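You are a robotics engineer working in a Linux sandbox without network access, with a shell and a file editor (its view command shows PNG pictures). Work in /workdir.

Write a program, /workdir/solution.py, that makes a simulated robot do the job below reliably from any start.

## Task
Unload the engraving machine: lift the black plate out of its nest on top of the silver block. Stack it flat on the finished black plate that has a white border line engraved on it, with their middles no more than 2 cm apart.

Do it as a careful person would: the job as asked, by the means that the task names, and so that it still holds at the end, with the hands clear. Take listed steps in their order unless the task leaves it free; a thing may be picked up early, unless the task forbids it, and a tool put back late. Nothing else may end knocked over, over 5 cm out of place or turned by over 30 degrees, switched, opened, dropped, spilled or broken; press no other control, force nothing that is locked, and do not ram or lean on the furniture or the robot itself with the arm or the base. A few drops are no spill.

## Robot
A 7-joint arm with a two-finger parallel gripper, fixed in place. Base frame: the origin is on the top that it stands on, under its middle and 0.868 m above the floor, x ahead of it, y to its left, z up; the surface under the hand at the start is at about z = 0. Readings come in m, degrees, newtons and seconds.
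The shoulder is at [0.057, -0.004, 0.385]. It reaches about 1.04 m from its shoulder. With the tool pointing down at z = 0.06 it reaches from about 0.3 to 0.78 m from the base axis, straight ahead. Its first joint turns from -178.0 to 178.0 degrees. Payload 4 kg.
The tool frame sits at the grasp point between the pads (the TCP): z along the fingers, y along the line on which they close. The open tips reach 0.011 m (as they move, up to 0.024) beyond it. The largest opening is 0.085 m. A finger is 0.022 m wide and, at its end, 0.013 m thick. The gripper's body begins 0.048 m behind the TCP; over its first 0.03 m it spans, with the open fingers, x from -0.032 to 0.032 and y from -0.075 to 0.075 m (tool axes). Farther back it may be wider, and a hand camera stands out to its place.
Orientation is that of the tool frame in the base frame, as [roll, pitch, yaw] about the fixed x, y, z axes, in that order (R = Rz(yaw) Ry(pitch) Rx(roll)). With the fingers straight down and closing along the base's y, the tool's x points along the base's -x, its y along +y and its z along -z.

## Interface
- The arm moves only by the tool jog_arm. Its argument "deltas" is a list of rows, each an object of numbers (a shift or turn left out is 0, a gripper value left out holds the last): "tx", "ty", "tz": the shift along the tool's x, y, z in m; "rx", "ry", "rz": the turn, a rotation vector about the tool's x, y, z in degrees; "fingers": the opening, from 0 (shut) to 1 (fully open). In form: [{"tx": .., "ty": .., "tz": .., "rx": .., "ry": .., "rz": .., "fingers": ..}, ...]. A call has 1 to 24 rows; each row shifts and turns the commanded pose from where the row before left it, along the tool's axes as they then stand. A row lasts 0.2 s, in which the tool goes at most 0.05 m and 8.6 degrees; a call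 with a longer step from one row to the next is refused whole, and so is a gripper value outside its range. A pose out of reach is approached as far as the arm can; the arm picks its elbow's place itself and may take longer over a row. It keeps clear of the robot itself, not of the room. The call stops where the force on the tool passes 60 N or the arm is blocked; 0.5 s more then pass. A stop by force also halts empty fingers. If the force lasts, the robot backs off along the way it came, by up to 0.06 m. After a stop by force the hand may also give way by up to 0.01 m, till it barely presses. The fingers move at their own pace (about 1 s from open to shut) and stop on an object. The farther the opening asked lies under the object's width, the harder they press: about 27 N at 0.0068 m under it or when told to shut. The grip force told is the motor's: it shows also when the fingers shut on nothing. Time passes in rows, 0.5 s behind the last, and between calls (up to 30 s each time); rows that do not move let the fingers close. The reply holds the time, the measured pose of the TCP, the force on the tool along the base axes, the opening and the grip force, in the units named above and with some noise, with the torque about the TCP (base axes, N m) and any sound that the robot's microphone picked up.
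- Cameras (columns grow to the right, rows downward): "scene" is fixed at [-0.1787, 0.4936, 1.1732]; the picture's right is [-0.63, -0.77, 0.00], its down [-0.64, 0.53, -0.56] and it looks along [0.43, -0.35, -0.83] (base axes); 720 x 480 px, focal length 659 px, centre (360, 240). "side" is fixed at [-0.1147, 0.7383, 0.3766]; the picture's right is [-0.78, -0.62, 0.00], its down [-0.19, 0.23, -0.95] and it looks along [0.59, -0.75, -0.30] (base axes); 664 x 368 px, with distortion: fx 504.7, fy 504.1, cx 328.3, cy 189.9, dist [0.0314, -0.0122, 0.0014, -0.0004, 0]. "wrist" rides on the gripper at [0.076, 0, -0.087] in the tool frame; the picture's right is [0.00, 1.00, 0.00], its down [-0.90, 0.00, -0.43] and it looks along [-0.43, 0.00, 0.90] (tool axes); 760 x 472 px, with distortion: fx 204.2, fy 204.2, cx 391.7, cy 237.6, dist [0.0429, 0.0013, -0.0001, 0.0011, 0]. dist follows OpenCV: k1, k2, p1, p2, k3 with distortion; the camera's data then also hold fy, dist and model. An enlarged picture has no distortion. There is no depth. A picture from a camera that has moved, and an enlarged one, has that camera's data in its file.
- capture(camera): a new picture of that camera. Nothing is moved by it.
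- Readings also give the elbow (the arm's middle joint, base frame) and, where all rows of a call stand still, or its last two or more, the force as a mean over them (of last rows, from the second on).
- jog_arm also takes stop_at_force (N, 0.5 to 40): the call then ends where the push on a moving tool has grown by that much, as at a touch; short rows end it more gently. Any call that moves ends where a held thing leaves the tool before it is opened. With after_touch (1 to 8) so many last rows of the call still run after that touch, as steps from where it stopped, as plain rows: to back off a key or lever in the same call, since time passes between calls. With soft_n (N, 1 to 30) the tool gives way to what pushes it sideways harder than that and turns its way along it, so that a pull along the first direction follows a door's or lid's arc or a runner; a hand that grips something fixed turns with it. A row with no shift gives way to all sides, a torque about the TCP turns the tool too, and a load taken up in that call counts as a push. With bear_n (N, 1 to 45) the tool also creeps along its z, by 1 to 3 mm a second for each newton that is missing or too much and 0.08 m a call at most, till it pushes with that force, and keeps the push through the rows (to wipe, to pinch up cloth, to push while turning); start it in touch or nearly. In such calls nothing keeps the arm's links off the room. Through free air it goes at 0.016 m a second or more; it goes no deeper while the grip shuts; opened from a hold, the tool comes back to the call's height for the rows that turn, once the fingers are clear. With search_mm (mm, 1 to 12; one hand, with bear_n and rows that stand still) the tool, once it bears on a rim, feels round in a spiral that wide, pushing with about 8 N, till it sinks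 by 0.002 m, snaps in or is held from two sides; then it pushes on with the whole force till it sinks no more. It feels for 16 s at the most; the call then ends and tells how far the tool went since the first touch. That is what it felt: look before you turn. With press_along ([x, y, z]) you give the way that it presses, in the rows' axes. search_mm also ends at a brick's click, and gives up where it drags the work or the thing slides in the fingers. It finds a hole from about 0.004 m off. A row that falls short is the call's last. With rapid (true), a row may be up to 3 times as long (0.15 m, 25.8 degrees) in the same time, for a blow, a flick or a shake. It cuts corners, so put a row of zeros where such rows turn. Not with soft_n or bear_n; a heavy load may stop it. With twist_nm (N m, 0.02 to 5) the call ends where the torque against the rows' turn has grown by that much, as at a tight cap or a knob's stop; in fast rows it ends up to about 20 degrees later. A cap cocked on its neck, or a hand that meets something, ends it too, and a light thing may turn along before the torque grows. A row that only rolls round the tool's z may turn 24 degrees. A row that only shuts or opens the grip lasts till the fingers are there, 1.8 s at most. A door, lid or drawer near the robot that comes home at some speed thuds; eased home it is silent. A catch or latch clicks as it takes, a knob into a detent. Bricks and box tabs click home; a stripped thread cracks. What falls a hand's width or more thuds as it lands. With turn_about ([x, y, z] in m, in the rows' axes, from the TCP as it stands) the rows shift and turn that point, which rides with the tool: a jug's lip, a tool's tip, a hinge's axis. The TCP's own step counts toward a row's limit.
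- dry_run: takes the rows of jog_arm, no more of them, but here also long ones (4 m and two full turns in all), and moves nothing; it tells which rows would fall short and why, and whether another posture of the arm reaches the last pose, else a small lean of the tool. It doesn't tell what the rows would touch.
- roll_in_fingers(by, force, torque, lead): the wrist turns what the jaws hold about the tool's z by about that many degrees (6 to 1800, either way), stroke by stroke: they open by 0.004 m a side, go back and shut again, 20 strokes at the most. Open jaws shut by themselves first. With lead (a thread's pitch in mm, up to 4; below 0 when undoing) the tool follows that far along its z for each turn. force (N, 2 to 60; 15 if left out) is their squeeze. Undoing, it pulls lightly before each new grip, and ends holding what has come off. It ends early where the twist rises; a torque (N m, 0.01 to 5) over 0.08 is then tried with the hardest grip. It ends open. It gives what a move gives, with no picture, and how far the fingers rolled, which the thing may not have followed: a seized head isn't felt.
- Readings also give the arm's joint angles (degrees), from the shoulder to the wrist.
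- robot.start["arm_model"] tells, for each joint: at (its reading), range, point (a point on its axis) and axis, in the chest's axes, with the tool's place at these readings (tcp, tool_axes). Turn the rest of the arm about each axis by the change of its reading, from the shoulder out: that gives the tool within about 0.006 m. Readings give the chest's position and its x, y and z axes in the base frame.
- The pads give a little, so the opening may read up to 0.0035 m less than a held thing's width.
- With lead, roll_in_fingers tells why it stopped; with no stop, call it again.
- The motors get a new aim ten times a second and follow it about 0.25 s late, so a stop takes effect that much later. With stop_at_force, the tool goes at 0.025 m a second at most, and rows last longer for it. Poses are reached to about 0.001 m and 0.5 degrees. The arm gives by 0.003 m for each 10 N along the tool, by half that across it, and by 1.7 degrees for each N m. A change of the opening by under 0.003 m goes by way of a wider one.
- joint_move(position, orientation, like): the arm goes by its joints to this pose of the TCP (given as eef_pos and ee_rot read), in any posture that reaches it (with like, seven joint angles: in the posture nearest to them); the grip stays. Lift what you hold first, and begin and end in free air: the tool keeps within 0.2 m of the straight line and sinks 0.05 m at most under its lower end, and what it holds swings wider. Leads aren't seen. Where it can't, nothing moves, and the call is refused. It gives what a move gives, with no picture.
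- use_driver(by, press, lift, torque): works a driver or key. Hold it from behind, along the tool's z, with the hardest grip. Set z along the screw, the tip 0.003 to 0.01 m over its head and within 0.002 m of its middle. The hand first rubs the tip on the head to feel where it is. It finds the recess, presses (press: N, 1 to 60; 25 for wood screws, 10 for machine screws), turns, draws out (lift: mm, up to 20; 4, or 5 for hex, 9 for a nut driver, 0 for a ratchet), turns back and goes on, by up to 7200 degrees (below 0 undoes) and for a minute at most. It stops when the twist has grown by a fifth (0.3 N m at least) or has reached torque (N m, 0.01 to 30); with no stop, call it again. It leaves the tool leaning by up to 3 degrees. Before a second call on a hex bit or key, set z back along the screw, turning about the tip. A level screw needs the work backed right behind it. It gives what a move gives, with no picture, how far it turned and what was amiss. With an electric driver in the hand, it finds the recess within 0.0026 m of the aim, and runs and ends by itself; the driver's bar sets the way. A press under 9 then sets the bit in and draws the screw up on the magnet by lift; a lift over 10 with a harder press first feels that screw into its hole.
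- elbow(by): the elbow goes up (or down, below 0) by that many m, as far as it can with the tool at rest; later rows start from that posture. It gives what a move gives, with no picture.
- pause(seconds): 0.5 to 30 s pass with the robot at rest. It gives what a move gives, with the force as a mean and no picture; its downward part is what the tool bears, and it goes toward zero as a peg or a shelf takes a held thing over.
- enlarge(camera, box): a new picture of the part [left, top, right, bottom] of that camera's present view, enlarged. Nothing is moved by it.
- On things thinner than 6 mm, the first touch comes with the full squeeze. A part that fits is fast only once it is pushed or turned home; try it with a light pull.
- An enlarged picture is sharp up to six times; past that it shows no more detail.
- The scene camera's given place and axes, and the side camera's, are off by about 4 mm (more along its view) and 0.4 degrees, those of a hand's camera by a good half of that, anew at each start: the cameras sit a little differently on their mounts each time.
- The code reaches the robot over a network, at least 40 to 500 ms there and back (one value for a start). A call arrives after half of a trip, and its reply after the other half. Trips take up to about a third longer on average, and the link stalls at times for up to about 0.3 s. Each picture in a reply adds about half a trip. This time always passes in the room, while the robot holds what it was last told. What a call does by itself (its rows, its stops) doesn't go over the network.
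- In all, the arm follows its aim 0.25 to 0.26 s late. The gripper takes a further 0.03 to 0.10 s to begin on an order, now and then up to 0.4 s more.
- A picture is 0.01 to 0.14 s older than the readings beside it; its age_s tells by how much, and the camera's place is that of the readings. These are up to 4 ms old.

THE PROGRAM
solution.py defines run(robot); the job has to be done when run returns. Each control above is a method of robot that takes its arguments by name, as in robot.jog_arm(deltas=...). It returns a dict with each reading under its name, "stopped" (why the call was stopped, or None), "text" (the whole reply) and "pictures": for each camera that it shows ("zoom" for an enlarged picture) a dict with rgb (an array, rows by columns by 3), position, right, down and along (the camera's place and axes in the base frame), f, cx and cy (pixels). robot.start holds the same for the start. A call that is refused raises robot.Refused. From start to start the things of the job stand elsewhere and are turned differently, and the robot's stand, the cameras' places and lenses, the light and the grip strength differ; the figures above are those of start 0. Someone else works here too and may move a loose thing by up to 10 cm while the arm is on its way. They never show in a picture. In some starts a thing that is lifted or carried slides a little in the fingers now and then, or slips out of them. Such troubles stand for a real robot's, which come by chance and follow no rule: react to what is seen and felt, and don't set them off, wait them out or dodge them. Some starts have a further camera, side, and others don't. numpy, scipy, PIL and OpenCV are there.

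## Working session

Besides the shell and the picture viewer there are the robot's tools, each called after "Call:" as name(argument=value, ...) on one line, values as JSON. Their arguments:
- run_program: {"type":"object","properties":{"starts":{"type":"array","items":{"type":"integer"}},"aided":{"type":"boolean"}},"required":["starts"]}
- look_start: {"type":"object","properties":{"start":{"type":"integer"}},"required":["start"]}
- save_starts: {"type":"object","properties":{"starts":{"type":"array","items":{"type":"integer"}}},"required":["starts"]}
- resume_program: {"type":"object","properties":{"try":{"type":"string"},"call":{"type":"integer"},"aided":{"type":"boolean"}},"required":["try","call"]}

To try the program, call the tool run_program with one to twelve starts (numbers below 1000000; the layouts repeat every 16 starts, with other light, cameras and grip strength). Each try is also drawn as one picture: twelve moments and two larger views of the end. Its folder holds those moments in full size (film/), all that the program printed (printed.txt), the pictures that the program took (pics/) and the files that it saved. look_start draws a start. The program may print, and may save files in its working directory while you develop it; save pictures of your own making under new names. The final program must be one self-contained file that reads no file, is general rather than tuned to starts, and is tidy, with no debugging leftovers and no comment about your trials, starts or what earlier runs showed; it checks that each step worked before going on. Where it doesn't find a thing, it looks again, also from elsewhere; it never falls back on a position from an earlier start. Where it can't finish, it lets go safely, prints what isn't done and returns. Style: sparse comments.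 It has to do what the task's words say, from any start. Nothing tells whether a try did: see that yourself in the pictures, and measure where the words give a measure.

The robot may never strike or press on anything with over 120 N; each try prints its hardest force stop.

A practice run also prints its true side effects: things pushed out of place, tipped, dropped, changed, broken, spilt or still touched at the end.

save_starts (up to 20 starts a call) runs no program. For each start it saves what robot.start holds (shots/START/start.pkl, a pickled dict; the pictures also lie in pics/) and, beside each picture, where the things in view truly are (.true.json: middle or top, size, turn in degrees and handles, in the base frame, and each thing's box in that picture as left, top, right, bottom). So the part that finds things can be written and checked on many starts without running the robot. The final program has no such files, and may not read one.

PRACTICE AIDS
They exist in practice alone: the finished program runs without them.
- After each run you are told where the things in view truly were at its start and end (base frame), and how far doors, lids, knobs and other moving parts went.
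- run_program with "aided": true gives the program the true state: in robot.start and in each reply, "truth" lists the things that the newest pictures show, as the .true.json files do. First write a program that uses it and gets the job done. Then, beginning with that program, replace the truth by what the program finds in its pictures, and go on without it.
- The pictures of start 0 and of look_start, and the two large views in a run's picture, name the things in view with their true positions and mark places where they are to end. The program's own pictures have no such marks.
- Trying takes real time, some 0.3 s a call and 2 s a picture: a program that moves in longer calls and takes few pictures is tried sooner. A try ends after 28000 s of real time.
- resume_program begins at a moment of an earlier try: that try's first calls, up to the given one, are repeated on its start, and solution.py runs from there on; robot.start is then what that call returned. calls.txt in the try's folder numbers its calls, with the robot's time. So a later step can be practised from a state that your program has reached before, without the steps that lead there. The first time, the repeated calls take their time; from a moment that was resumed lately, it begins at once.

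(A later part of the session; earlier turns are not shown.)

```bash
cd /workdir; cat src/plan.py src/devlog.py build.sh sumrun.sh
```

```text
class Arm:
    """The arm's kinematics, for many postures at once."""

    def __init__(self, start):
        model = start['arm_model']
        self.at = np.radians(model['at'])
        self.low, self.high = np.radians(model['range']).T
        self.points = np.array(model['point']) + start['chest position']
        self.axes = np.array(model['axis']) / np.linalg.norm(model['axis'], axis=1, keepdims=True)
        self.tcp, self.rot = tool_pose(start)
        self.upper = np.linalg.norm(self.points[3] - self.points[1])
        self.fore = np.linalg.norm(self.points[5] - self.points[3])
        self.hand = np.linalg.norm(self.tcp - self.points[5])

    def forward(self, q):
        """The joints' places and axes, and the tool's place and axes."""
        R, t = np.tile(np.eye(3), (len(q), 1, 1)), np.zeros((len(q), 3))
        points, axes = [], []
        for j in range(7):
            points.append(R @ self.points[j] + t)
            axes.append(R @ self.axes[j])
            R = R @ turned(np.outer(q[:, j] - self.at[j], self.axes[j]))
            t = points[-1] - R @ self.points[j]
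        return np.stack(points, 1), np.stack(axes, 1), R @ self.tcp + t, R @ self.rot

    def postures(self, p, R, rolls):
        """One posture at a tool pose for each roll of the upper arm, and whether it reaches."""
        d = p - self.hand * R[:, 2] - self.points[1]
        span = np.clip(np.linalg.norm(d), 0.2, self.upper + self.fore - 0.002)
        bend = np.arccos((span ** 2 - self.upper ** 2 - self.fore ** 2) / (2 * self.upper * self.fore))
        off = np.arcsin(self.fore * np.sin(bend) / span)
        q = np.zeros((len(rolls), 7))
        q[:, 0] = np.arctan2(d[1], d[0]) + off * np.sin(rolls)
        q[:, 1] = np.arctan2(np.hypot(d[0], d[1]), d[2]) - off * np.cos(rolls)
        q[:, 2], q[:, 3], q[:, 4], q[:, 5] = rolls, bend, -0.8 * rolls, 1.0
        for _ in range(25):
            points, axes, at, rot = self.forward(q)
            miss = np.c_[p - at, 0.3 * Rot.from_matrix(R @ rot.transpose(0, 2, 1)).as_rotvec()]
            J = np.concatenate([np.cross(axes, at[:, None] - points), 0.3 * axes], 2)
            J[:, 2] = 0
            step = (J @ np.linalg.solve(J.transpose(0, 2, 1) @ J + 1e-4 * np.eye(6), miss[..., None]))[..., 0]
            q += step / np.maximum(1, np.abs(step).max(1, keepdims=True) / 0.5)
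            flip = q[:, 5] < 0
            q[flip, 4:] = q[flip, 4:] * [1, -1, 1] + [np.pi, 0, np.pi]
            q = (q + np.pi) % (2 * np.pi) - np.pi
        return q, (np.abs(miss).max(1) < 5e-4) & (q > self.low + 0.05).all(1) & (q < self.high - 0.05).all(1)


class Machine:
    """The machine's shape about its nest, in axes that point into it, to its left and up."""

    BOXES = np.array([
        [[-0.32, -0.36, 0.446], [-0.28, 0.6, 2.0]],       # raised door
        [[-0.367, -0.22, 0.49], [-0.3, 0.035, 0.51]],     # its handle
        [[-0.33, -0.358, 0.0], [0.7, -0.322, 2.0]],       # post and side wall
        [[-0.28, -0.33, 0.22], [-0.235, -0.235, 0.365]],  # mirror
        [[0.09, -0.02, 0.15], [0.5, 0.32, 1.0]],          # spindle head
        [[-0.65, 0.22, 0.0], [-0.4, 0.45, 0.38]],         # pendant
        [[0.01, -1.2, 0.0], [0.3, -0.36, 2.0]]])          # control panel
    DOORWAY = -0.35

    def __init__(self, plate):
        self.nest = plate.middle
        long = plate.axes[:, 0] * np.sign(plate.axes[:2, 0] @ self.nest[:2])
        self.axes = turned(np.arctan2(long[1], long[0]) * UP)
        self.inward, self.left = self.axes.T[:2]

    def local(self, p):
        return (p - self.nest * [1, 1, 0]) @ self.axes

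    def place(self, inward, left, up):
        return self.nest * [1, 1, 0] + self.axes @ [inward, left, up]

    def surrounds(self, p):
        return self.local(p)[0] > self.DOORWAY + 0.02


def box_distance(points, boxes):
    d = np.maximum(boxes[:, 0] - points[..., None, :], points[..., None, :] - boxes[:, 1])
    return np.linalg.norm(np.maximum(d, 0), axis=-1) + np.minimum(d.max(-1), 0)


def poses_between(a, b, stride=0.06):
    """Evenly spaced tool poses after the first one, up to the second."""
    ends = Rot.from_matrix([a[1], b[1]])
    n = max(1, int(np.ceil(max(np.linalg.norm(b[0] - a[0]) / stride, (ends[0].inv() * ends[1]).magnitude() / 0.2))))
    shares = np.linspace(0, 1, n + 1)[1:]
    return [(a[0] + s * (b[0] - a[0]), R) for s, R in zip(shares, Slerp([0, 1], ends)(shares).as_matrix())]


class Planner:
    """Chooses postures that keep the links off the machine and off the robot's own stand."""

    HAND = np.array([[0.076, 0, -0.087, 0.028], [0.06, 0.025, -0.165, 0.03], [0.06, -0.025, -0.165, 0.03],
                     [0, 0.05, -0.06, 0.028], [0, -0.05, -0.06, 0.028], [-0.05, 0, -0.125, 0.03],
                     [0, 0.048, -0.01, 0.016], [0, -0.048, -0.01, 0.016]])
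    STAND = np.array([[[-0.11, -0.165, 0.0], [0.125, 0.2, 0.095]], [[-0.1, 0.08, 0.8], [0.0, 0.25, 0.95]]])
    MAST = np.array([-0.06, 0.165])
    ROLLS = np.radians(np.arange(-20, 116, 5))

    def __init__(self, arm, machine):
        self.arm, self.machine = arm, machine
        # In the machine the elbow keeps one roll: the least that leaves room all the way from doorway to nest.
        room = np.full(len(self.ROLLS), 0.04)
        for inward in np.linspace(machine.DOORWAY, 0, 8):
            q, ok = arm.postures(machine.place(inward, 0, machine.nest[2] + 0.06), leaning(machine.axes), self.ROLLS)
            room = np.minimum(room, np.where(ok, self.gaps(q)[:, :-1].min(1), -1))
        self.inner_roll = self.ROLLS[(room - 0.02 * self.ROLLS).argmax()]

    def gaps(self, q):
        """Free distance round each posture, one column for each obstacle; the last is the bench."""
        joints, axes, tcp, rot = self.arm.forward(q)
        links = [(joints[:, 1], joints[:, 3], 0.055, 0.055, 9), (joints[:, 3], joints[:, 5], 0.052, 0.045, 8),
                 (joints[:, 5], tcp - 0.075 * rot[:, :, 2], 0.045, 0.045, 7)]
        balls = [(a + s * (b - a), ra + s * (rb - ra)) for a, b, ra, rb, n in links for s in np.linspace(0, 1, n)]
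        balls += [(joints[:, j] + s * axes[:, j], r) for j, s, r in
                  [(3, 0.03, 0.052), (3, -0.03, 0.052), (5, 0.025, 0.042), (5, -0.025, 0.042)]]
        balls += [(tcp + rot @ part[:3], part[3]) for part in self.HAND]
        centres, radii = np.stack([c for c, _ in balls], 1), np.array([r for _, r in balls])
        column = centres - self.arm.points[0]
        column[..., 2] = np.maximum(centres[..., 2] - self.arm.points[1, 2], 0)
        column = np.linalg.norm(column, axis=-1) - 0.05
        column[:, :9] = 1
        mast = np.linalg.norm(centres[..., :2] - self.MAST, axis=-1) - 0.028
        d = np.concatenate([box_distance(self.machine.local(centres), self.machine.BOXES), box_distance(centres, self.STAND),
                            np.stack([column, mast, centres[..., 2] - 0.06], -1)], -1)
        return (d - radii[:, None]).min(1)

    @staticmethod
    def crowding(gaps):
        return (np.maximum(0.08 - gaps, 0) ** 3).sum(-1) / 0.04 ** 3

    def along(self, poses, now=None):
        """Postures for a row of tool poses, with the elbow swung smoothly to where there is most room."""
        trail, total = [], np.zeros(1)
        before = None if now is None else now[None]
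        for p, R in poses:
            q, ok = self.arm.postures(p, R, self.ROLLS)
            gaps = self.gaps(q)[:, :-1]
            cost = self.crowding(gaps) + 3 * np.maximum(0.5 - q[:, 5], 0)
            if self.machine.local(p)[0] > self.machine.DOORWAY / 2:
                cost += 300 * (self.ROLLS - self.inner_roll) ** 2
            step = np.zeros((len(q), 1, 7)) if before is None else q[:, None] - before
            options = total + np.where(np.abs(step).max(2) < 0.55, 2 * (step ** 2).sum(2), np.inf)
            trail.append((q, options.argmin(1)))
            total, before = options.min(1) + np.where(ok & (gaps.min(1) > 0.01), cost, np.inf), q
        if not np.isfinite(total.min()):
            raise DeadEnd('the arm has no room to get there')
        k, path = total.argmin(), []
        for q, parent in reversed(trail):
            path.append(q[k])
            k = parent[k]
        return path[::-1]

    def between(self, a, b):
        """A joint path between far-apart postures, bent away from obstacles like an elastic band."""
        share = np.linspace(0, 1, 7)[1:, None]
        at_ends = self.gaps(np.array([a, b])).min(0)

        def sample(corners):
            nodes = np.concatenate([np.tile(a, (len(corners), 1, 1)), corners, np.tile(b, (len(corners), 1, 1))], 1)
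            legs = np.diff(nodes, axis=1)
            q = np.concatenate([nodes[:, :1] + 0.04 * legs[:, :1],
                                (nodes[:, :-1, None] + share * legs[:, :, None]).reshape(len(corners), -1, 7)], 1)
            gaps = self.gaps(q.reshape(-1, 7)).reshape(*q.shape[:2], -1)
            return q, gaps, self.crowding(gaps).mean(1) + 0.2 * (legs ** 2).sum((1, 2))

        def slope(x):
            cost = sample(np.vstack([x, x + 1e-4 * np.eye(len(x))]).reshape(len(x) + 1, -1, 7))[2]
            return cost[0], (cost[1:] - cost[0]) / 1e-4

        straight = np.linspace(a, b, 7)[1:-1]
        tucked = straight.copy()
        tucked[:4, 1:6] = [-0.1, 0.3, 2.4, 0, 0.9]
        bounds = np.tile(np.c_[self.arm.low + 0.06, self.arm.high - 0.06], (len(straight), 1))
        paths = []
        for guess in straight, tucked, (straight + tucked) / 2:
            corners = minimize(slope, guess.ravel(), jac=True, method='L-BFGS-B', bounds=bounds, options={'maxiter': 60}).x
            q, gaps, _ = sample(corners.reshape(1, -1, 7))
            paths.append(((gaps[0] - np.minimum(at_ends - 0.002, 0.02)).min(), q[0, 6::6]))
            if paths[-1][0] > 0:
                break
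        spare, path = max(paths, key=lambda option: option[0])
        if spare > -0.008:
            return path
        raise DeadEnd('the arm has no free way to the front of the machine')


# ---- development logging
np.set_printoptions(precision=4, suppress=True, linewidth=200)
_M=np.array([[1,-1,0],[1,1,0],[0,0,2**.5]])/2**.5
_log=open('log.txt','w'); _S={}
def _p(*a): _log.write(' '.join(map(str,a))+'\n'); _log.flush()
def _loc(p): return ((_M@(p-_S['o']))*1000).round(1)
def _truth(r):
    for t in r.get('truth',[]):
        if 'plate' in t['name']:
            k=(t['centre'],t['yaw'],t['tilt'])
            if 'o' not in _S and t['name']=='black plate': _S['o']=np.array(t['centre'])*[1,1,0]
            if 'o' in _S and _S.get(t['name'])!=k: _S[t['name']]=k; _p('      TRUE',t['name'],_loc(np.array(t['centre'])),t['yaw'],t['tilt'])
def _desc(p): return 'None' if p is None else f"{_loc(p.middle)} y{np.degrees(np.arctan2(p.axes[1,0],p.axes[0,0]))%180:.1f} t{p.tilt():.1f} o{p.outline_seen:.2f} l{p.line_seen:.2f} s{p.smooth:.2f}"
_check=Hand.check
def _c(self,r,may_stop=False):
    import sys
    f=sys._getframe(1); names=[]
    while f and len(names)<3:
        if f.f_code.co_name not in ('_c','shift'): names.append(f.f_code.co_name)
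        f=f.f_back
    g=_S['job'].planner.gaps(np.radians(r['joint angles'])[None])[0,:-1] if _S['job'].planner else np.ones(1)
    _p(r['time'],'<'.join(names),_loc(np.array(r['eef_pos'])),'j3',r['joint angles'][2],f'gap{g.min()*1000:.0f}@{g.argmin()}','F',(_M@r['contact_force']).round(1),'w',r['gripper_width'],r['grasp_force'],(r['stopped'] or '')[:60],r.get('sound',''))
    _truth(r); return _check(self,r,may_stop)
Hand.check=_c
_fit=Plate.fitted
def _f(self,view,lee):
    p=_fit(self,view,lee)
    if lee is Eyes.LYING: _p('   fit',_desc(p))
    return p
Plate.fitted=_f
_view=Eyes.view
def _v(self,c): _p('  view',c); return _view(self,c)
Eyes.view=_v
_gr=Eyes.gripped
def _g(self,guess):
    p=_gr(self,guess); _p('   gripped',_desc(p),'guess',_loc(guess.middle)); return p
Eyes.gripped=_g
_init=Job.__init__
def _i(self,robot):
    _init(self,robot); _S['job']=self; _truth(robot.start); _S.setdefault('o',np.zeros(3)); _truth(robot.start)
Job.__init__=_i
cd /workdir; cat src/head.py src/see.py src/plan.py src/job.py "$@" > solution.py; python -m py_compile solution.py
for d in "$@"; do echo "== $d: $(cat $d/printed.txt | tr '\n' '|' | cut -c1-300)"; grep -h "fit\|gripped" $d/log.txt | tr -s ' ' | sed 's/ guess.*//; s/ fit//; s/ gripped/ G/' | tr '\n' ';'; echo; echo "  mingap $(grep -o 'gap-\?[0-9]*@[0-9]*' $d/log.txt | sed 's/gap//' | sort -n | head -1)"; done
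```

```bash
cd /workdir; cat runs/014_start0/printed.txt; cut -c1-190 runs/014_start0/log.txt | grep -v "swing<come" | head -90
```

```text
Trying again: the plate slipped in the fingers
Trying again: the plate slipped in the fingers
Not done: the plate is not stacked on the finished plate, because the blank plate is not to be seen anywhere within reach.
  view scene
   fit [ 27.3 446.2   7.8] y134.4 t1.5 o0.71 l1.00 s1.00
   fit [586.3 585.6  47.8] y134.3 t0.4 o0.97 l0.00 s1.00
  view wrist
   fit [135.5 411.1   0.4] y77.8 t5.8 o0.32 l0.00 s1.00
   fit [140.8 407.6  -3.8] y84.2 t5.4 o0.33 l0.00 s1.00
   fit [104.1 451.7 -13.5] y84.4 t11.4 o0.24 l0.00 s1.00
   fit [228.9 180.8  14.3] y136.0 t2.8 o0.15 l0.00 s0.98
   fit [199.3 143.4  10.8] y44.9 t2.1 o0.30 l0.00 s0.93
  view scene
   fit [ 30.9 447.8  -0.7] y134.3 t0.7 o0.71 l1.00 s1.00
37.1 fingers<find_blank<do [157.3 507.6 149.8] j3 49.6 gap53@10 F [ 0.7  0.8 -0.9] w 0.0854 0.1  
39.3 swing<travel<face [256.9 532.9 138.4] j3 59.3 gap73@10 F [ 0.4 -1.1 -0.2] w 0.0854 0.1  
41.4 swing<travel<face [354.7 558.5 127. ] j3 68.8 gap94@10 F [0.1 0.6 0.3] w 0.0854 0.1  
43.0 swing<travel<face [453.6 584.6 116. ] j3 77.3 gap58@0 F [ 0.6 -0.8 -0.7] w 0.0854 0.1  
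  view wrist
   fit [569.6 592.9  55.6] y135.1 t0.7 o0.89 l0.00 s1.00
  view wrist
   fit [569.8 593.   55.4] y135.2 t0.6 o0.91 l0.00 s1.00
46.9 fingers<pick<do [453.6 584.4 116.1] j3 77.2 gap58@0 F [ 0.4 -0.2  0.3] w 0.0345 0.0  
49.2 swing<travel<pick [563.9 593.8 109.7] j3 77.0 gap45@0 F [-0.4  0.4  0.2] w 0.0345 0.0  
51.6 jog<pick<do [566.2 592.3  89.6] j3 75.7 gap61@0 F [ 0.6 -0.4 -0.6] w 0.0345 0.2  
55.4 touch<pick<do [565.9 591.9  80. ] j3 75.4 gap68@0 F [0.5 0.1 2. ] w 0.0345 0.5 stopped in row 16: the force on the tool changed by as much  
56.3 jog<pick<do [565.4 591.8  85.7] j3 75.4 gap63@0 F [-1.1 -0.7  0.3] w 0.0345 0.1  
57.8 fingers<pick<do [565.5 592.   85.8] j3 75.4 gap63@0 F [-0.6  0.4 -0.4] w 0.0851 0.1  
59.9 jog<pick<do [564.6 591.6  61.1] j3 74.7 gap75@4 F [-0.1 -0.1 -0.6] w 0.0851 0.2  
60.8 jog<pick<do [565.5 594.5  58. ] j3 75.1 gap73@4 F [-0.   0.6  0.8] w 0.0851 0.0  
62.8 fingers<pick<do [564.7 596.2  58.5] j3 75.0 gap74@4 F [ 1.3  3.7 -0.4] w 0.0598 26.6  
64.8 jog<pick<do [563.6 599.3  82.1] j3 75.4 gap66@0 F [-8.4  1.1 10.6] w 0.0191 7.7  
68.3 fingers<find_blank<do [564.8 597.9  82.8] j3 75.1 gap64@0 F [-0.9 -1.1  0.9] w 0.0847 0.1  
69.8 jog<travel<face [565.9 594.9 111.2] j3 75.7 gap41@0 F [ 0.8 -0.1  0.3] w 0.0847 0.0  
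71.0 swing<travel<face [525.8 594.7 113.5] j3 77.2 gap50@0 F [-0.4  0.1  0. ] w 0.0847 0.1  
72.5 swing<travel<face [444.3 592.5 116. ] j3 79.3 gap58@0 F [-0.4 -0.1 -0.5] w 0.0847 0.1  
  view wrist
   fit [570.2 570.8  56. ] y134.4 t4.1 o1.00 l0.00 s1.00
  view wrist
   fit [570.1 570.8  56. ] y134.4 t4.1 o1.00 l0.00 s1.00
75.9 fingers<pick<do [444.6 592.5 116. ] j3 79.3 gap58@0 F [-0.6 -0.1 -0.3] w 0.0348 0.1  
77.1 swing<travel<pick [484.7 583.9 114.2] j3 77.4 gap59@0 F [-0.2  0.9  0.3] w 0.0348 0.1  
78.5 swing<travel<pick [565.5 567.1 110.3] j3 76.4 gap44@0 F [-0.6  0.3 -0.6] w 0.0348 0.0  
80.2 jog<pick<do [564.8 569.   89.8] j3 76.5 gap62@0 F [ 1.3  0.4 -0.2] w 0.0348 0.1  
83.6 touch<pick<do [564.5 569.   80.1] j3 75.9 gap70@0 F [0.4 0.6 1. ] w 0.0348 0.5 stopped in row 14: the force on the tool changed by as much  
84.5 jog<pick<do [564.2 568.6  85.9] j3 76.0 gap64@0 F [-0.   0.6  0.7] w 0.0348 0.0  
86.0 fingers<pick<do [564.4 568.4  85.5] j3 76.0 gap65@0 F [ 0.1 -0.6  0.2] w 0.0849 0.0  
87.2 jog<pick<do [565.  570.3  75.3] j3 75.8 gap73@0 F [0.8 0.1 0.1] w 0.0849 0.1  
88.1 jog<pick<do [565.3 569.5  72.1] j3 75.1 gap75@4 F [-0.6 -0.1 -0.1] w 0.0849 0.0  
90.0 fingers<pick<do [564.1 573.4  73.9] j3 75.1 gap75@0 F [-1.5  3.2  2.4] w 0.06 26.4  
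91.7 jog<pick<do [564.8 569.1  91.2] j3 75.7 gap58@0 F [-0.6  0.  -1.8] w 0.06 26.7  
  view wrist
   gripped [578.1 566.1  68.1] y133.0 t7.3 o0.53 l0.05 s0.96 guess [570.8 566.3  73.3]
95.3 jog<leave_machine<deliver [335.2 586.2  92.4] j3 78.9 gap86@10 F [-3.8  2.   0.5] w 0.0131 1.3 stopped in row 10: the held thing left the tool; the command 
98.4 fingers<find_blank<do [338.6 584.3  93.4] j3 79.1 gap87@10 F [ 0.4  0.  -0.2] w 0.0853 0.1  
100.3 swing<travel<face [283.8 580.   88.9] j3 69.6 gap78@10 F [-0.3  0.7 -0.2] w 0.0853 0.1  
103.0 swing<travel<face [174.7 570.8  78. ] j3 50.6 gap65@10 F [ 0.4 -0.5  0. ] w 0.0853 0.1  
104.9 swing<travel<face [ 64.6 561.8  67.6] j3 35.8 gap57@10 F [-0.2 -0.6 -0.1] w 0.0853 0.0  
  view wrist
   fit [ 59.7 505.4 -13.1] y36.7 t8.3 o0.09 l0.00 s0.94
   fit [ 62.9 604.3  -7.8] y136.0 t5.3 o0.28 l0.00 s0.99
   fit [335.  472.9   0.5] y15.4 t18.9 o0.39 l0.00 s1.00
  view scene
   fit [ 55.  608.5  -3.2] y35.0 t17.0 o0.26 l0.01 s0.90
   fit [343.2 496.2  -7.7] y43.5 t6.1 o0.61 l0.07 s0.97
   fit [340.5 496.3  -3.8] y41.7 t7.3 o0.65 l0.05 s0.98
   fit [389.3 603.7   6.8] y45.6 t1.8 o0.58 l0.01 s0.82
   fit [360.2 508.    9.6] y136.1 t5.7 o0.43 l0.01 s0.84
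  view side
   fit [312.6 460.6   7.8] y61.9 t7.6 o0.65 l0.06 s0.97
   fit [235.5 621.3 -23.2] y142.4 t3.8 o0.43 l0.03 s0.96
   fit [ -4.4 536.3  14.7] y135.0 t0.2 o0.44 l0.00 s1.00
   fit [253.8 599.6  -1. ] y90.7 t5.0 o0.16 l0.07 s0.84
   fit [294.8 613.3   2.8] y86.2 t6.9 o0.16 l0.07 s0.94
113.5 jog<travel<face [ 65.6 561.  114.6] j3 37.0 gap55@10 F [-0.4  0.6  0.1] w 0.0853 0.0  
114.8 swing<travel<face [120.3 565.5 114.6] j3 40.4 gap64@10 F [-0.2  0.2  0.5] w 0.0853 0.0  
116.9 swing<travel<face [228.6 574.7 115.7] j3 54.5 gap77@10 F [-0.3  0.1 -0.8] w 0.0853 0.1  
118.9 swing<travel<face [337.  583.6 115.4] j3 63.7 gap95@10 F [-0.2  0.5 -0.2] w 0.0853 0.0  
121.2 swing<travel<face [445.6 592.4 115.6] j3 79.4 gap59@0 F [ 0.6 -0.  -0.3] w 0.0853 0.0  
  view wrist
   fit [582.3 428.9  47.3] y131.6 t6.1 o0.43 l0.08 s0.97
   fit [665.7 591.2  47.5] y45.9 t4.1 o0.65 l0.53 s1.00
   fit [552.4 737.2  66.9] y135.9 t0.8 o0.70 l0.06 s0.91
   fit [588.7 556.7  20.5] y135.6 t13.6 o0.42 l0.05 s0.64
   fit [506.7 685.5  62.9] y147.7 t18.4 o0.34 l0.00 s1.00
  view scene
   fit [586.8 768.4  53.2] y133.6 t2.2 o0.53 l0.04 s0.98
   fit [583.4 550.4  46.8] y136.2 t8.3 o0.36 l0.11 s0.47
   fit [465.8 537.6  51.2] y45.0 t6.2 o0.43 l0.01 s0.89
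   fit [461.9 542.3  55.4] y37.9 t8.3 o0.25 l0.03 s0.91
   fit [416.2 556.8  52.3] y58.3 t17.8 o0.39 l0.00 s0.93
  view side
   fit [677.  516.5  25.9] y55.2 t2.2 o0.34 l0.08 s0.55
```

```bash
cd /workdir; cat runs/014_start1/printed.txt; cut -c1-190 runs/014_start1/log.txt | grep -v "swing<come" | head -60; ls runs/014_start1 runs/014_start1/film
```

```text
Trying again: the plate slipped in the fingers
Trying again: the plate slipped in the fingers
Not done: the plate is not stacked on the finished plate, because the blank plate is not to be seen anywhere within reach.
  view scene
   fit [573.4 548.8  44.5] y135.4 t0.5 o0.98 l0.00 s1.00
  view wrist
   fit [ 20.9 398.5   9.2] y135.0 t1.0 o0.98 l1.00 s1.00
25.3 fingers<find_blank<do [137.7 461.7 149.9] j3 41.7 gap48@10 F [ 0.2 -0.4 -1.2] w 0.0854 0.0  
28.3 swing<travel<face [236.2 489.2 138.6] j3 59.4 gap60@10 F [ 0.7  0.4 -0.8] w 0.0854 0.2  
30.6 swing<travel<face [334.1 516.4 127.5] j3 69.1 gap85@10 F [ 0.4 -0.3 -0.1] w 0.0854 0.1  
32.2 swing<travel<face [432.1 544.3 115.7] j3 77.6 gap60@0 F [-0.8  0.6  0.4] w 0.0854 0.0  
  view wrist
   fit [571.3 545.4  54. ] y135.0 t0.2 o0.90 l0.00 s1.00
  view wrist
   fit [571.2 545.3  53.9] y135.0 t0.2 o0.90 l0.00 s1.00
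35.6 fingers<pick<do [432.  544.1 115.8] j3 77.5 gap64@0 F [0.8 0.4 0.2] w 0.0345 0.0  
36.7 swing<travel<pick [476.6 544.2 113. ] j3 77.4 gap63@0 F [ 0.5  1.2 -0.2] w 0.0345 0.0  
38.1 swing<travel<pick [566.2 545.  107.2] j3 76.4 gap45@0 F [-1.1 -0.1  0.6] w 0.0345 0.1  
39.5 jog<pick<do [566.5 545.9  88.5] j3 75.5 gap60@0 F [1.  1.  0.1] w 0.0345 0.1  
42.8 touch<pick<do [565.9 545.5  79.9] j3 76.1 gap68@0 F [-0.3  0.3  0.2] w 0.0345 0.1 stopped in row 14: the force on the tool changed by as much  
43.6 jog<pick<do [565.5 545.4  85.9] j3 76.1 gap64@0 F [-1.4  0.8 -0.2] w 0.0345 0.0  
45.2 fingers<pick<do [566.  544.8  85.3] j3 76.1 gap63@0 F [0.3 0.6 0.4] w 0.0855 0.0  
47.2 jog<pick<do [567.  546.5  61.9] j3 75.3 gap74@4 F [ 0.1 -0.7  0. ] w 0.0855 0.1  
48.0 jog<pick<do [566.  545.8  58.2] j3 74.9 gap75@4 F [0.3 0.1 0.7] w 0.0855 0.0  
49.8 fingers<pick<do [565.5 546.4  58.4] j3 74.8 gap75@4 F [ 0.   2.8 -0.3] w 0.0598 29.5  
51.2 jog<pick<do [565.8 545.   78.3] j3 75.0 gap69@0 F [-0.   0.3 -1.1] w 0.0598 29.3  
  view wrist
   gripped [570.6 544.   74.1] y135.2 t0.3 o0.61 l0.02 s0.94 guess [571.6 544.   73.8]
54.1 jog<leave_machine<deliver [411.7 545.9  78.9] j3 75.7 gap102@10 F [0.6 0.6 1. ] w 0.0001 24.1 stopped in row 8: the held thing left the tool; the commande 
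57.0 fingers<find_blank<do [413.7 543.9  78.3] j3 75.6 gap102@10 F [ 0.4 -0.2 -0.2] w 0.0853 0.0  
58.3 jog<travel<face [412.2 544.8 113.8] j3 77.4 gap74@0 F [-0.1  0.1  0.6] w 0.0853 0.0  
59.3 swing<travel<face [446.6 545.3 113.7] j3 77.1 gap62@0 F [ 0.4 -0.4  0.2] w 0.0853 0.1  
  view wrist
   fit [525.2 545.3  56.4] y133.1 t8.6 o0.73 l0.00 s1.00
61.0 swing<travel<face [400.1 545.6 116.2] j3 77.7 gap75@0 F [ 0.3 -0.3  0.5] w 0.0853 0.1  
  view wrist
   fit [524.7 545.4  58.4] y132.8 t7.2 o0.80 l0.00 s1.00
63.0 fingers<pick<do [400.5 545.7 116.2] j3 77.7 gap75@0 F [ 0.1 -0.6  0.5] w 0.0341 0.0  
65.1 swing<travel<pick [512.2 546.1 110.8] j3 78.6 gap90@0 F [ 0.1  0.8 -0.4] w 0.0341 0.1  
67.2 jog<pick<do [515.6 545.   92.6] j3 77.6 gap108@0 F [ 0.6  0.1 -0.5] w 0.0341 0.1  
71.1 touch<pick<do [518.1 545.3  81.3] j3 77.1 gap117@0 F [-0.1  0.2  0.6] w 0.0341 0.0 stopped in row 16: the force on the tool changed by as much  
71.8 jog<pick<do [516.9 544.9  86.4] j3 77.1 gap113@0 F [0.4 0.  0.4] w 0.0341 0.0  
73.4 fingers<pick<do [517.  544.8  86.3] j3 77.2 gap113@0 F [ 0.8 -0.4 -0.1] w 0.0853 0.1  
74.6 jog<pick<do [517.7 546.2  76.6] j3 77.0 gap117@10 F [ 0.6  0.6 -0.6] w 0.0853 0.0  
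75.4 jog<pick<do [517.6 544.9  72.5] j3 76.7 gap117@10 F [ 1.  -0.3  0.1] w 0.0853 0.1  
77.2 fingers<pick<do [517.  546.5  72.8] j3 76.4 gap117@10 F [0.4 2.5 0.6] w 0.0599 29.5  
78.8 jog<pick<do [518.  546.2  93.2] j3 76.9 gap106@0 F [-0.1 -0.7 -1.3] w 0.0599 29.5  
  view wrist
   gripped None guess [525.6 545.1  78.8]
81.3 jog<leave_machine<deliver [407.  547.7  91.9] j3 77.5 gap95@10 F [-3.3  1.3 -0.8] w 0.0125 0.6 stopped in row 6: the held thing left the tool; the commande 
84.3 fingers<find_blank<do [409.8 546.5  92.4] j3 77.7 gap96@10 F [-0.1 -0.3  0.6] w 0.0848 0.1  
85.7 jog<travel<face [409.6 546.7 114.1] j3 78.6 gap95@10 F [-0.6 -0.4 -1.2] w 0.0848 0.0  
87.3 swing<travel<face [446.5 545.7 114.2] j3 77.4 gap63@0 F [-0.1  0.1  0.1] w 0.0848 0.1  
  view wrist
   fit [669.8 546.3  46.8] y46.3 t7.0 o0.31 l0.24 s0.96
   fit [577.2 387.6  52.2] y129.8 t8.6 o0.43 l0.02 s0.98
   fit [578.2 385.8  49.3] y131.0 t6.8 o0.46 l0.07 s0.99
   fit [550.9 688.8  68.6] y135.3 t0.5 o0.73 l0.05 s0.93
   fit [556.9 692.3  64.5] y136.5 t2.5 o0.70 l0.05 s0.92
  view scene
   fit [663.3 526.8  32.7] y38.8 t4.5 o0.49 l0.00 s0.93
   fit [652.7 498.2  37.8] y68.8 t8.8 o0.14 l0.01 s0.94
   fit [631.8 468.4  55.3] y72.1 t6.1 o0.14 l0.00 s0.83
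runs/014_start1:
calls.txt
film
film.png
log.txt
pics
printed.txt
solution.py

runs/014_start1/film:
00_0s.png
01_16s.png
02_28s.png
03_45s.png
04_63s.png
05_77s.png
06_89s.png
07_101s.png
08_111s.png
09_130s.png
10_144s.png
11_157s.png
```

View /workdir/runs/014_start1/film.png

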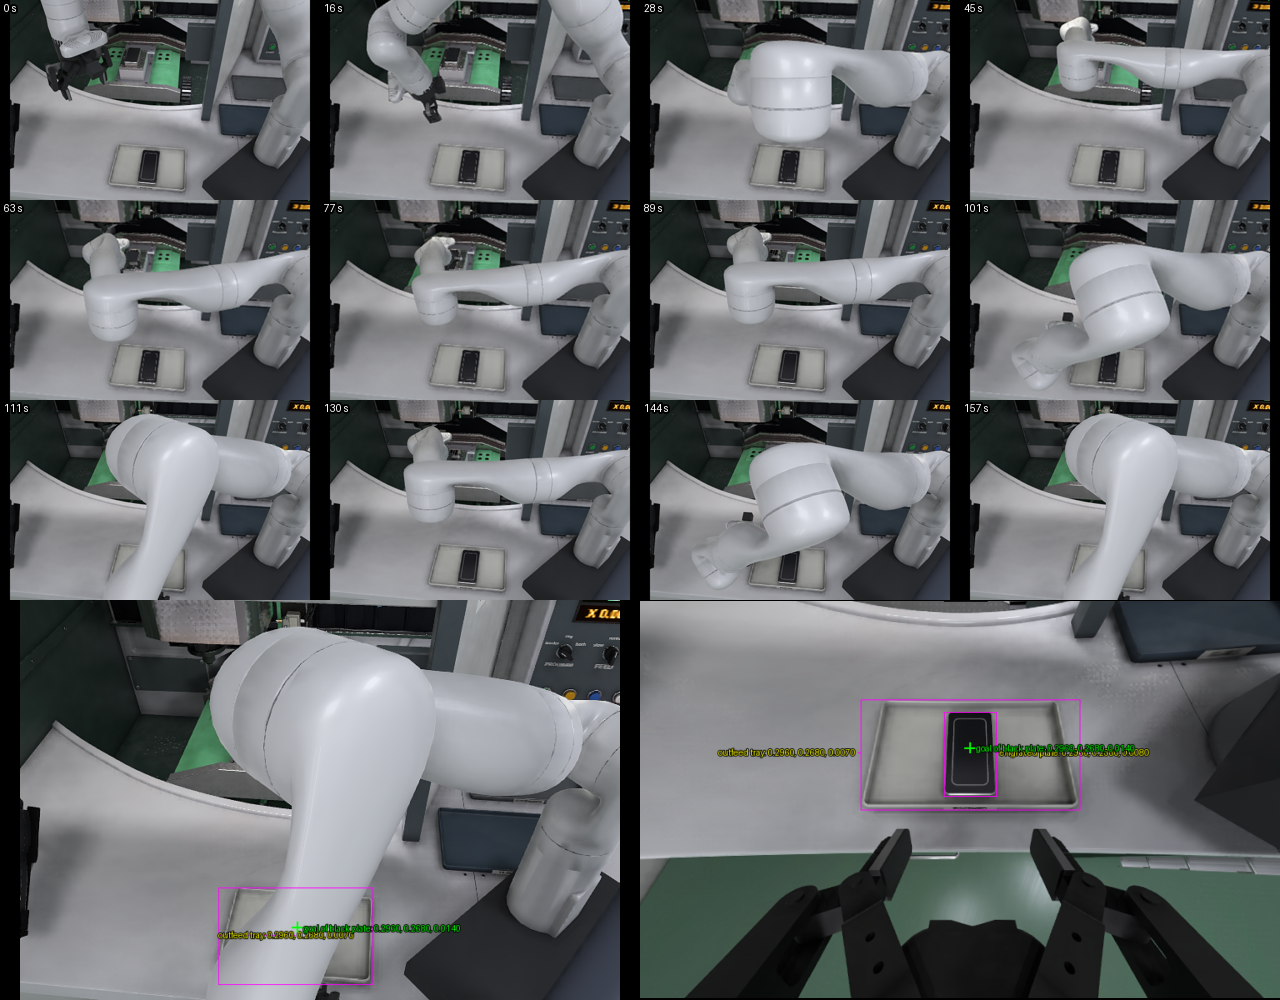

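```bash
cd /workdir; ls runs; cut -c1-250 runs/014_start1/calls.txt | sed -n 25,70p; ls runs/014_start1/pics
```

```text
002_start2
003_start4
004_start0
005_start1
005_start3
005_start5
005_start8
006_start0
006_start1
006_start3
007_start1
007_start10
007_start11
007_start12
007_start13
007_start14
007_start15
007_start4
007_start6
007_start7
012_start11
012_start19
012_start23
013_start19
014_start0
014_start1
014_start10
014_start14
014_start16
014_start28
014_start40
014_start72
25 45.2 s jog_arm
26 47.2 s jog_arm
27 48.0 s jog_arm
28 49.8 s jog_arm
29 51.2 s jog_arm
30 51.3 s capture
31 51.4 s enlarge
32 54.1 s jog_arm
33 55.2 s pause
34 57.0 s jog_arm
35 58.3 s jog_arm
36 59.3 s joint_move
37 59.4 s capture
38 59.8 s enlarge
39 61.0 s joint_move
40 61.1 s capture
41 61.4 s enlarge
42 63.0 s jog_arm
43 65.1 s joint_move
44 67.2 s jog_arm
45 71.1 s jog_arm
46 71.8 s jog_arm
47 73.4 s jog_arm
48 74.6 s jog_arm
49 75.4 s jog_arm
50 77.2 s jog_arm
51 78.8 s jog_arm
52 78.9 s capture
53 79.0 s enlarge
54 81.3 s jog_arm
55 82.4 s pause
56 84.3 s jog_arm
57 85.7 s jog_arm
58 87.3 s joint_move
59 87.3 s capture
60 87.8 s enlarge
61 88.0 s enlarge
62 88.3 s enlarge
63 88.5 s enlarge
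64 88.7 s enlarge
65 89.1 s capture
66 89.6 s enlarge
67 90.0 s enlarge
68 90.3 s enlarge
69 90.5 s enlarge
70 90.8 s enlarge
000_scene.json
000_scene.png
000_side.json
000_side.png
000_wrist.json
000_wrist.png
001_scene.json
001_scene.png
002_zoom.json
002_zoom.png
003_wrist.json
003_wrist.png
004_zoom.json
004_zoom.png
019_wrist.json
019_wrist.png
020_zoom.json
020_zoom.png
021_wrist.json
021_wrist.png
022_zoom.json
022_zoom.png
038_wrist.json
038_wrist.png
039_zoom.json
039_zoom.png
046_wrist.json
046_wrist.png
047_zoom.json
047_zoom.png
049_wrist.json
049_wrist.png
050_zoom.json
050_zoom.png
064_wrist.json
064_wrist.png
065_zoom.json
065_zoom.png
072_wrist.json
072_wrist.png
073_zoom.json
073_zoom.png
075_zoom.json
075_zoom.png
076_zoom.json
076_zoom.png
077_zoom.json
077_zoom.png
078_zoom.json
078_zoom.png
079_scene.json
079_scene.png
080_zoom.json
080_zoom.png
081_zoom.json
081_zoom.png
082_zoom.json
082_zoom.png
083_zoom.json
083_zoom.png
084_zoom.json
084_zoom.png
085_side.json
085_side.png
086_zoom.json
086_zoom.png
087_zoom.json
087_zoom.png
088_zoom.json
088_zoom.png
089_zoom.json
089_zoom.png
090_zoom.json
090_zoom.png
097_wrist.json
097_wrist.png
098_zoom.json
098_zoom.png
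099_zoom.json
099_zoom.png
100_zoom.json
100_zoom.png
101_zoom.json
101_zoom.png
102_zoom.json
102_zoom.png
103_scene.json
103_scene.png
104_zoom.json
104_zoom.png
105_zoom.json
105_zoom.png
106_zoom.json
106_zoom.png
107_zoom.json
107_zoom.png
108_side.json
108_side.png
109_zoom.json
109_zoom.png
110_zoom.json
110_zoom.png
111_zoom.json
111_zoom.png
112_zoom.json
112_zoom.png
113_zoom.json
113_zoom.png
117_wrist.json
117_wrist.png
118_zoom.json
118_zoom.png
119_zoom.json
119_zoom.png
120_zoom.json
120_zoom.png
121_zoom.json
121_zoom.png
122_zoom.json
122_zoom.png
123_scene.json
123_scene.png
124_zoom.json
124_zoom.png
125_zoom.json
125_zoom.png
126_zoom.json
126_zoom.png
127_zoom.json
127_zoom.png
128_zoom.json
128_zoom.png
129_side.json
129_side.png
130_zoom.json
130_zoom.png
131_zoom.json
131_zoom.png
132_zoom.json
132_zoom.png
133_zoom.json
133_zoom.png
134_zoom.json
134_zoom.png
143_wrist.json
143_wrist.png
144_zoom.json
144_zoom.png
145_zoom.json
145_zoom.png
146_zoom.json
146_zoom.png
147_zoom.json
147_zoom.png
148_zoom.json
148_zoom.png
149_scene.json
149_scene.png
150_zoom.json
150_zoom.png
151_zoom.json
151_zoom.png
152_zoom.json
152_zoom.png
153_zoom.json
153_zoom.png
154_zoom.json
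154_zoom.png
155_side.json
155_side.png
156_zoom.json
156_zoom.png
157_zoom.json
157_zoom.png
158_zoom.json
158_zoom.png
159_zoom.json
159_zoom.png
160_zoom.json
160_zoom.png
166_wrist.json
166_wrist.png
167_zoom.json
167_zoom.png
168_zoom.json
168_zoom.png
169_zoom.json
169_zoom.png
170_zoom.json
170_zoom.png
171_zoom.json
171_zoom.png
172_scene.json
172_scene.png
173_zoom.json
173_zoom.png
174_zoom.json
174_zoom.png
175_zoom.json
175_zoom.png
176_zoom.json
176_zoom.png
177_zoom.json
177_zoom.png
178_side.json
178_side.png
179_zoom.json
179_zoom.png
180_zoom.json
180_zoom.png
181_zoom.json
181_zoom.png
182_zoom.json
182_zoom.png
183_zoom.json
183_zoom.png
187_wrist.json
187_wrist.png
188_zoom.json
188_zoom.png
189_zoom.json
189_zoom.png
190_zoom.json
190_zoom.png
191_zoom.json
191_zoom.png
192_zoom.json
192_zoom.png
193_scene.json
193_scene.png
194_zoom.json
194_zoom.png
195_zoom.json
195_zoom.png
196_zoom.json
196_zoom.png
197_zoom.json
197_zoom.png
198_zoom.json
198_zoom.png
199_side.json
199_side.png
200_zoom.json
200_zoom.png
201_zoom.json
201_zoom.png
202_zoom.json
202_zoom.png
203_zoom.json
203_zoom.png
204_zoom.json
204_zoom.png
```

```bash
cd /workdir; cat runs/014_start14/printed.txt; cut -c1-170 runs/014_start14/log.txt | grep -v "swing<come" | sed -n 1,42p | grep -v "swing<travel"; echo; cat runs/014_start28/printed.txt; cut -c1-170 runs/014_start28/log.txt
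```

```text
Trying again: the plate slipped in the fingers
Not done: the plate is not stacked on the finished plate, because the blank plate is not to be seen anywhere within reach.
  view scene
   fit [580.2 489.9  50.1] y135.3 t0.3 o1.00 l0.00 s1.00
  view wrist
   fit [ 20.8 341.3   9.6] y134.9 t1.3 o0.90 l1.00 s1.00
25.7 fingers<find_blank<do [154.7 411.  150.3] j3 45.5 gap38@10 F [-0.4 -0.3 -0.4] w 0.085 0.1  
  view wrist
   fit [570.  496.   56.8] y134.6 t0.9 o0.93 l0.00 s1.00
  view wrist
   fit [570.9 495.7  55.4] y134.9 t0.2 o0.89 l0.00 s1.00
37.1 fingers<pick<do [449.  492.1 116. ] j3 76.9 gap66@0 F [-0.1 -0.9 -0.6] w 0.0344 0.1  
40.5 jog<pick<do [565.2 496.9  88.9] j3 75.2 gap60@0 F [-0.4 -0.   0.3] w 0.0344 0.1  
43.9 touch<pick<do [565.7 496.1  80.2] j3 74.4 gap66@0 F [-0.2 -0.6  0.5] w 0.0344 0.0 stopped in row 14: the force on the tool changed by as much  
44.8 jog<pick<do [565.5 496.   86.3] j3 74.6 gap60@0 F [0.1 0.4 0.4] w 0.0344 0.1  
46.3 fingers<pick<do [565.6 496.6  86.4] j3 75.0 gap61@0 F [ 0.1  0.1 -0.1] w 0.0854 0.1  
48.4 jog<pick<do [565.5 495.3  61. ] j3 72.7 gap75@4 F [0.4 0.3 0.4] w 0.0854 0.1  
49.6 jog<pick<do [565.3 496.3  58.4] j3 72.6 gap75@4 F [-0.1 -0.1  0.1] w 0.0854 0.1  
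51.5 fingers<pick<do [565.1 496.5  58.6] j3 72.6 gap76@4 F [-0.5 -1.2  1.3] w 0.0599 43.3  
53.2 jog<pick<do [568.  495.   78.1] j3 73.9 gap65@0 F [ 0.6  0.1 -1. ] w 0.0599 43.1  
  view wrist
   gripped [572.4 494.8  75.5] y135.1 t0.4 o0.52 l0.01 s0.94 guess [573.8 494.3  74.8]
56.7 jog<leave_machine<deliver [389.8 500.5  78.6] j3 74.2 gap94@10 F [ 0.6 -0.2  0.4] w 0.0001 33.4 stopped in row 8: the held thing left the tool; the commande 
59.7 fingers<find_blank<do [391.5 498.8  78. ] j3 74.1 gap95@10 F [-0.6  0.6  0.7] w 0.0849 0.1  
61.2 jog<travel<face [391.9 498.9 114.8] j3 77.3 gap85@0 F [-0.1  0.1 -0.5] w 0.0849 0.1  
  view wrist
   fit [672.6 495.9  47. ] y46.5 t6.1 o0.34 l0.06 s0.93
   fit [584.5 331.1  43.7] y130.9 t6.9 o0.45 l0.09 s0.96
   fit [581.4 333.4  46.9] y130.7 t7.2 o0.43 l0.02 s0.97
   fit [554.3 641.2  67.3] y135.7 t1.5 o0.72 l0.06 s0.92
   fit [554.1 640.8  67.7] y135.8 t1.5 o0.73 l0.05 s0.93
  view scene
   fit [480.  495.9  28.3] y112.0 t22.1 o0.31 l0.05 s0.89
   fit [489.  486.   -9.8] y112.1 t31.5 o0.49 l0.05 s0.93
   fit [560.4 427.   55.2] y70.0 t7.1 o0.15 l0.11 s0.86
   fit [485.1 437.2  38.4] y131.0 t6.7 o0.17 l0.08 s0.77
   fit [486.5 404.   40.3] y157.5 t7.8 o0.12 l0.04 s0.82
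  view side
   fit [629.3 585.6  44.7] y27.3 t1.9 o0.36 l0.12 s0.78

Not done: the plate is not stacked on the finished plate, because the arm has no room to get there.
  view scene
   fit [ 30.4 345.3   0.2] y135.5 t0.3 o0.94 l1.00 s1.00
   fit [576.3 505.8  53.6] y135.5 t0.3 o0.61 l0.00 s0.96
   fit [676.8 489.9  51.3] y64.7 t16.6 o0.58 l0.00 s1.00
   fit [266.9  52.1  54.2] y45.2 t0.7 o0.36 l0.30 s0.96
   fit [722.2 765.4  57.5] y57.1 t10.6 o0.71 l0.00 s1.00
  view wrist
   fit [907.  580.   11.3] y168.1 t9.0 o0.41 l0.00 s0.93
   fit [790.3 302.2  22.1] y45.5 t18.0 o0.27 l0.00 s0.96
   fit [827.8 321.8  22.9] y125.7 t7.9 o0.27 l0.00 s1.00
   fit [714.9 465.6   7.4] y168.9 t4.6 o0.19 l0.00 s1.00
   fit [1251.9  252.6   -5.8] y33.9 t4.8 o0.30 l0.09 s0.99
  view scene
   fit [726.3 496.3  10.1] y60.9 t15.0 o0.58 l0.00 s1.00
   fit [696.5 172.9   6.6] y40.6 t5.1 o0.52 l0.00 s1.00
   fit [600.7 262.8   6.6] y136.3 t31.7 o0.34 l0.04 s1.00
   fit [616.4 269.1  11.2] y130.8 t3.8 o0.39 l0.00 s0.99
   fit [787.5 167.3  12.7] y40.5 t8.2 o0.68 l0.02 s1.00
  view side
   fit [605.4 472.4  40. ] y135.4 t1.1 o0.95 l0.00 s1.00
   fit [882.8 654.9   8.1] y129.5 t8.3 o0.10 l0.02 s1.00
   fit [766.6 359.7   9.5] y170.0 t5.5 o0.39 l0.09 s0.80
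   fit [682.2 372.5  13.2] y178.9 t3.1 o0.48 l0.00 s0.95
   fit [902.3 559.5  12.3] y101.8 t2.2 o0.12 l0.08 s0.98
```

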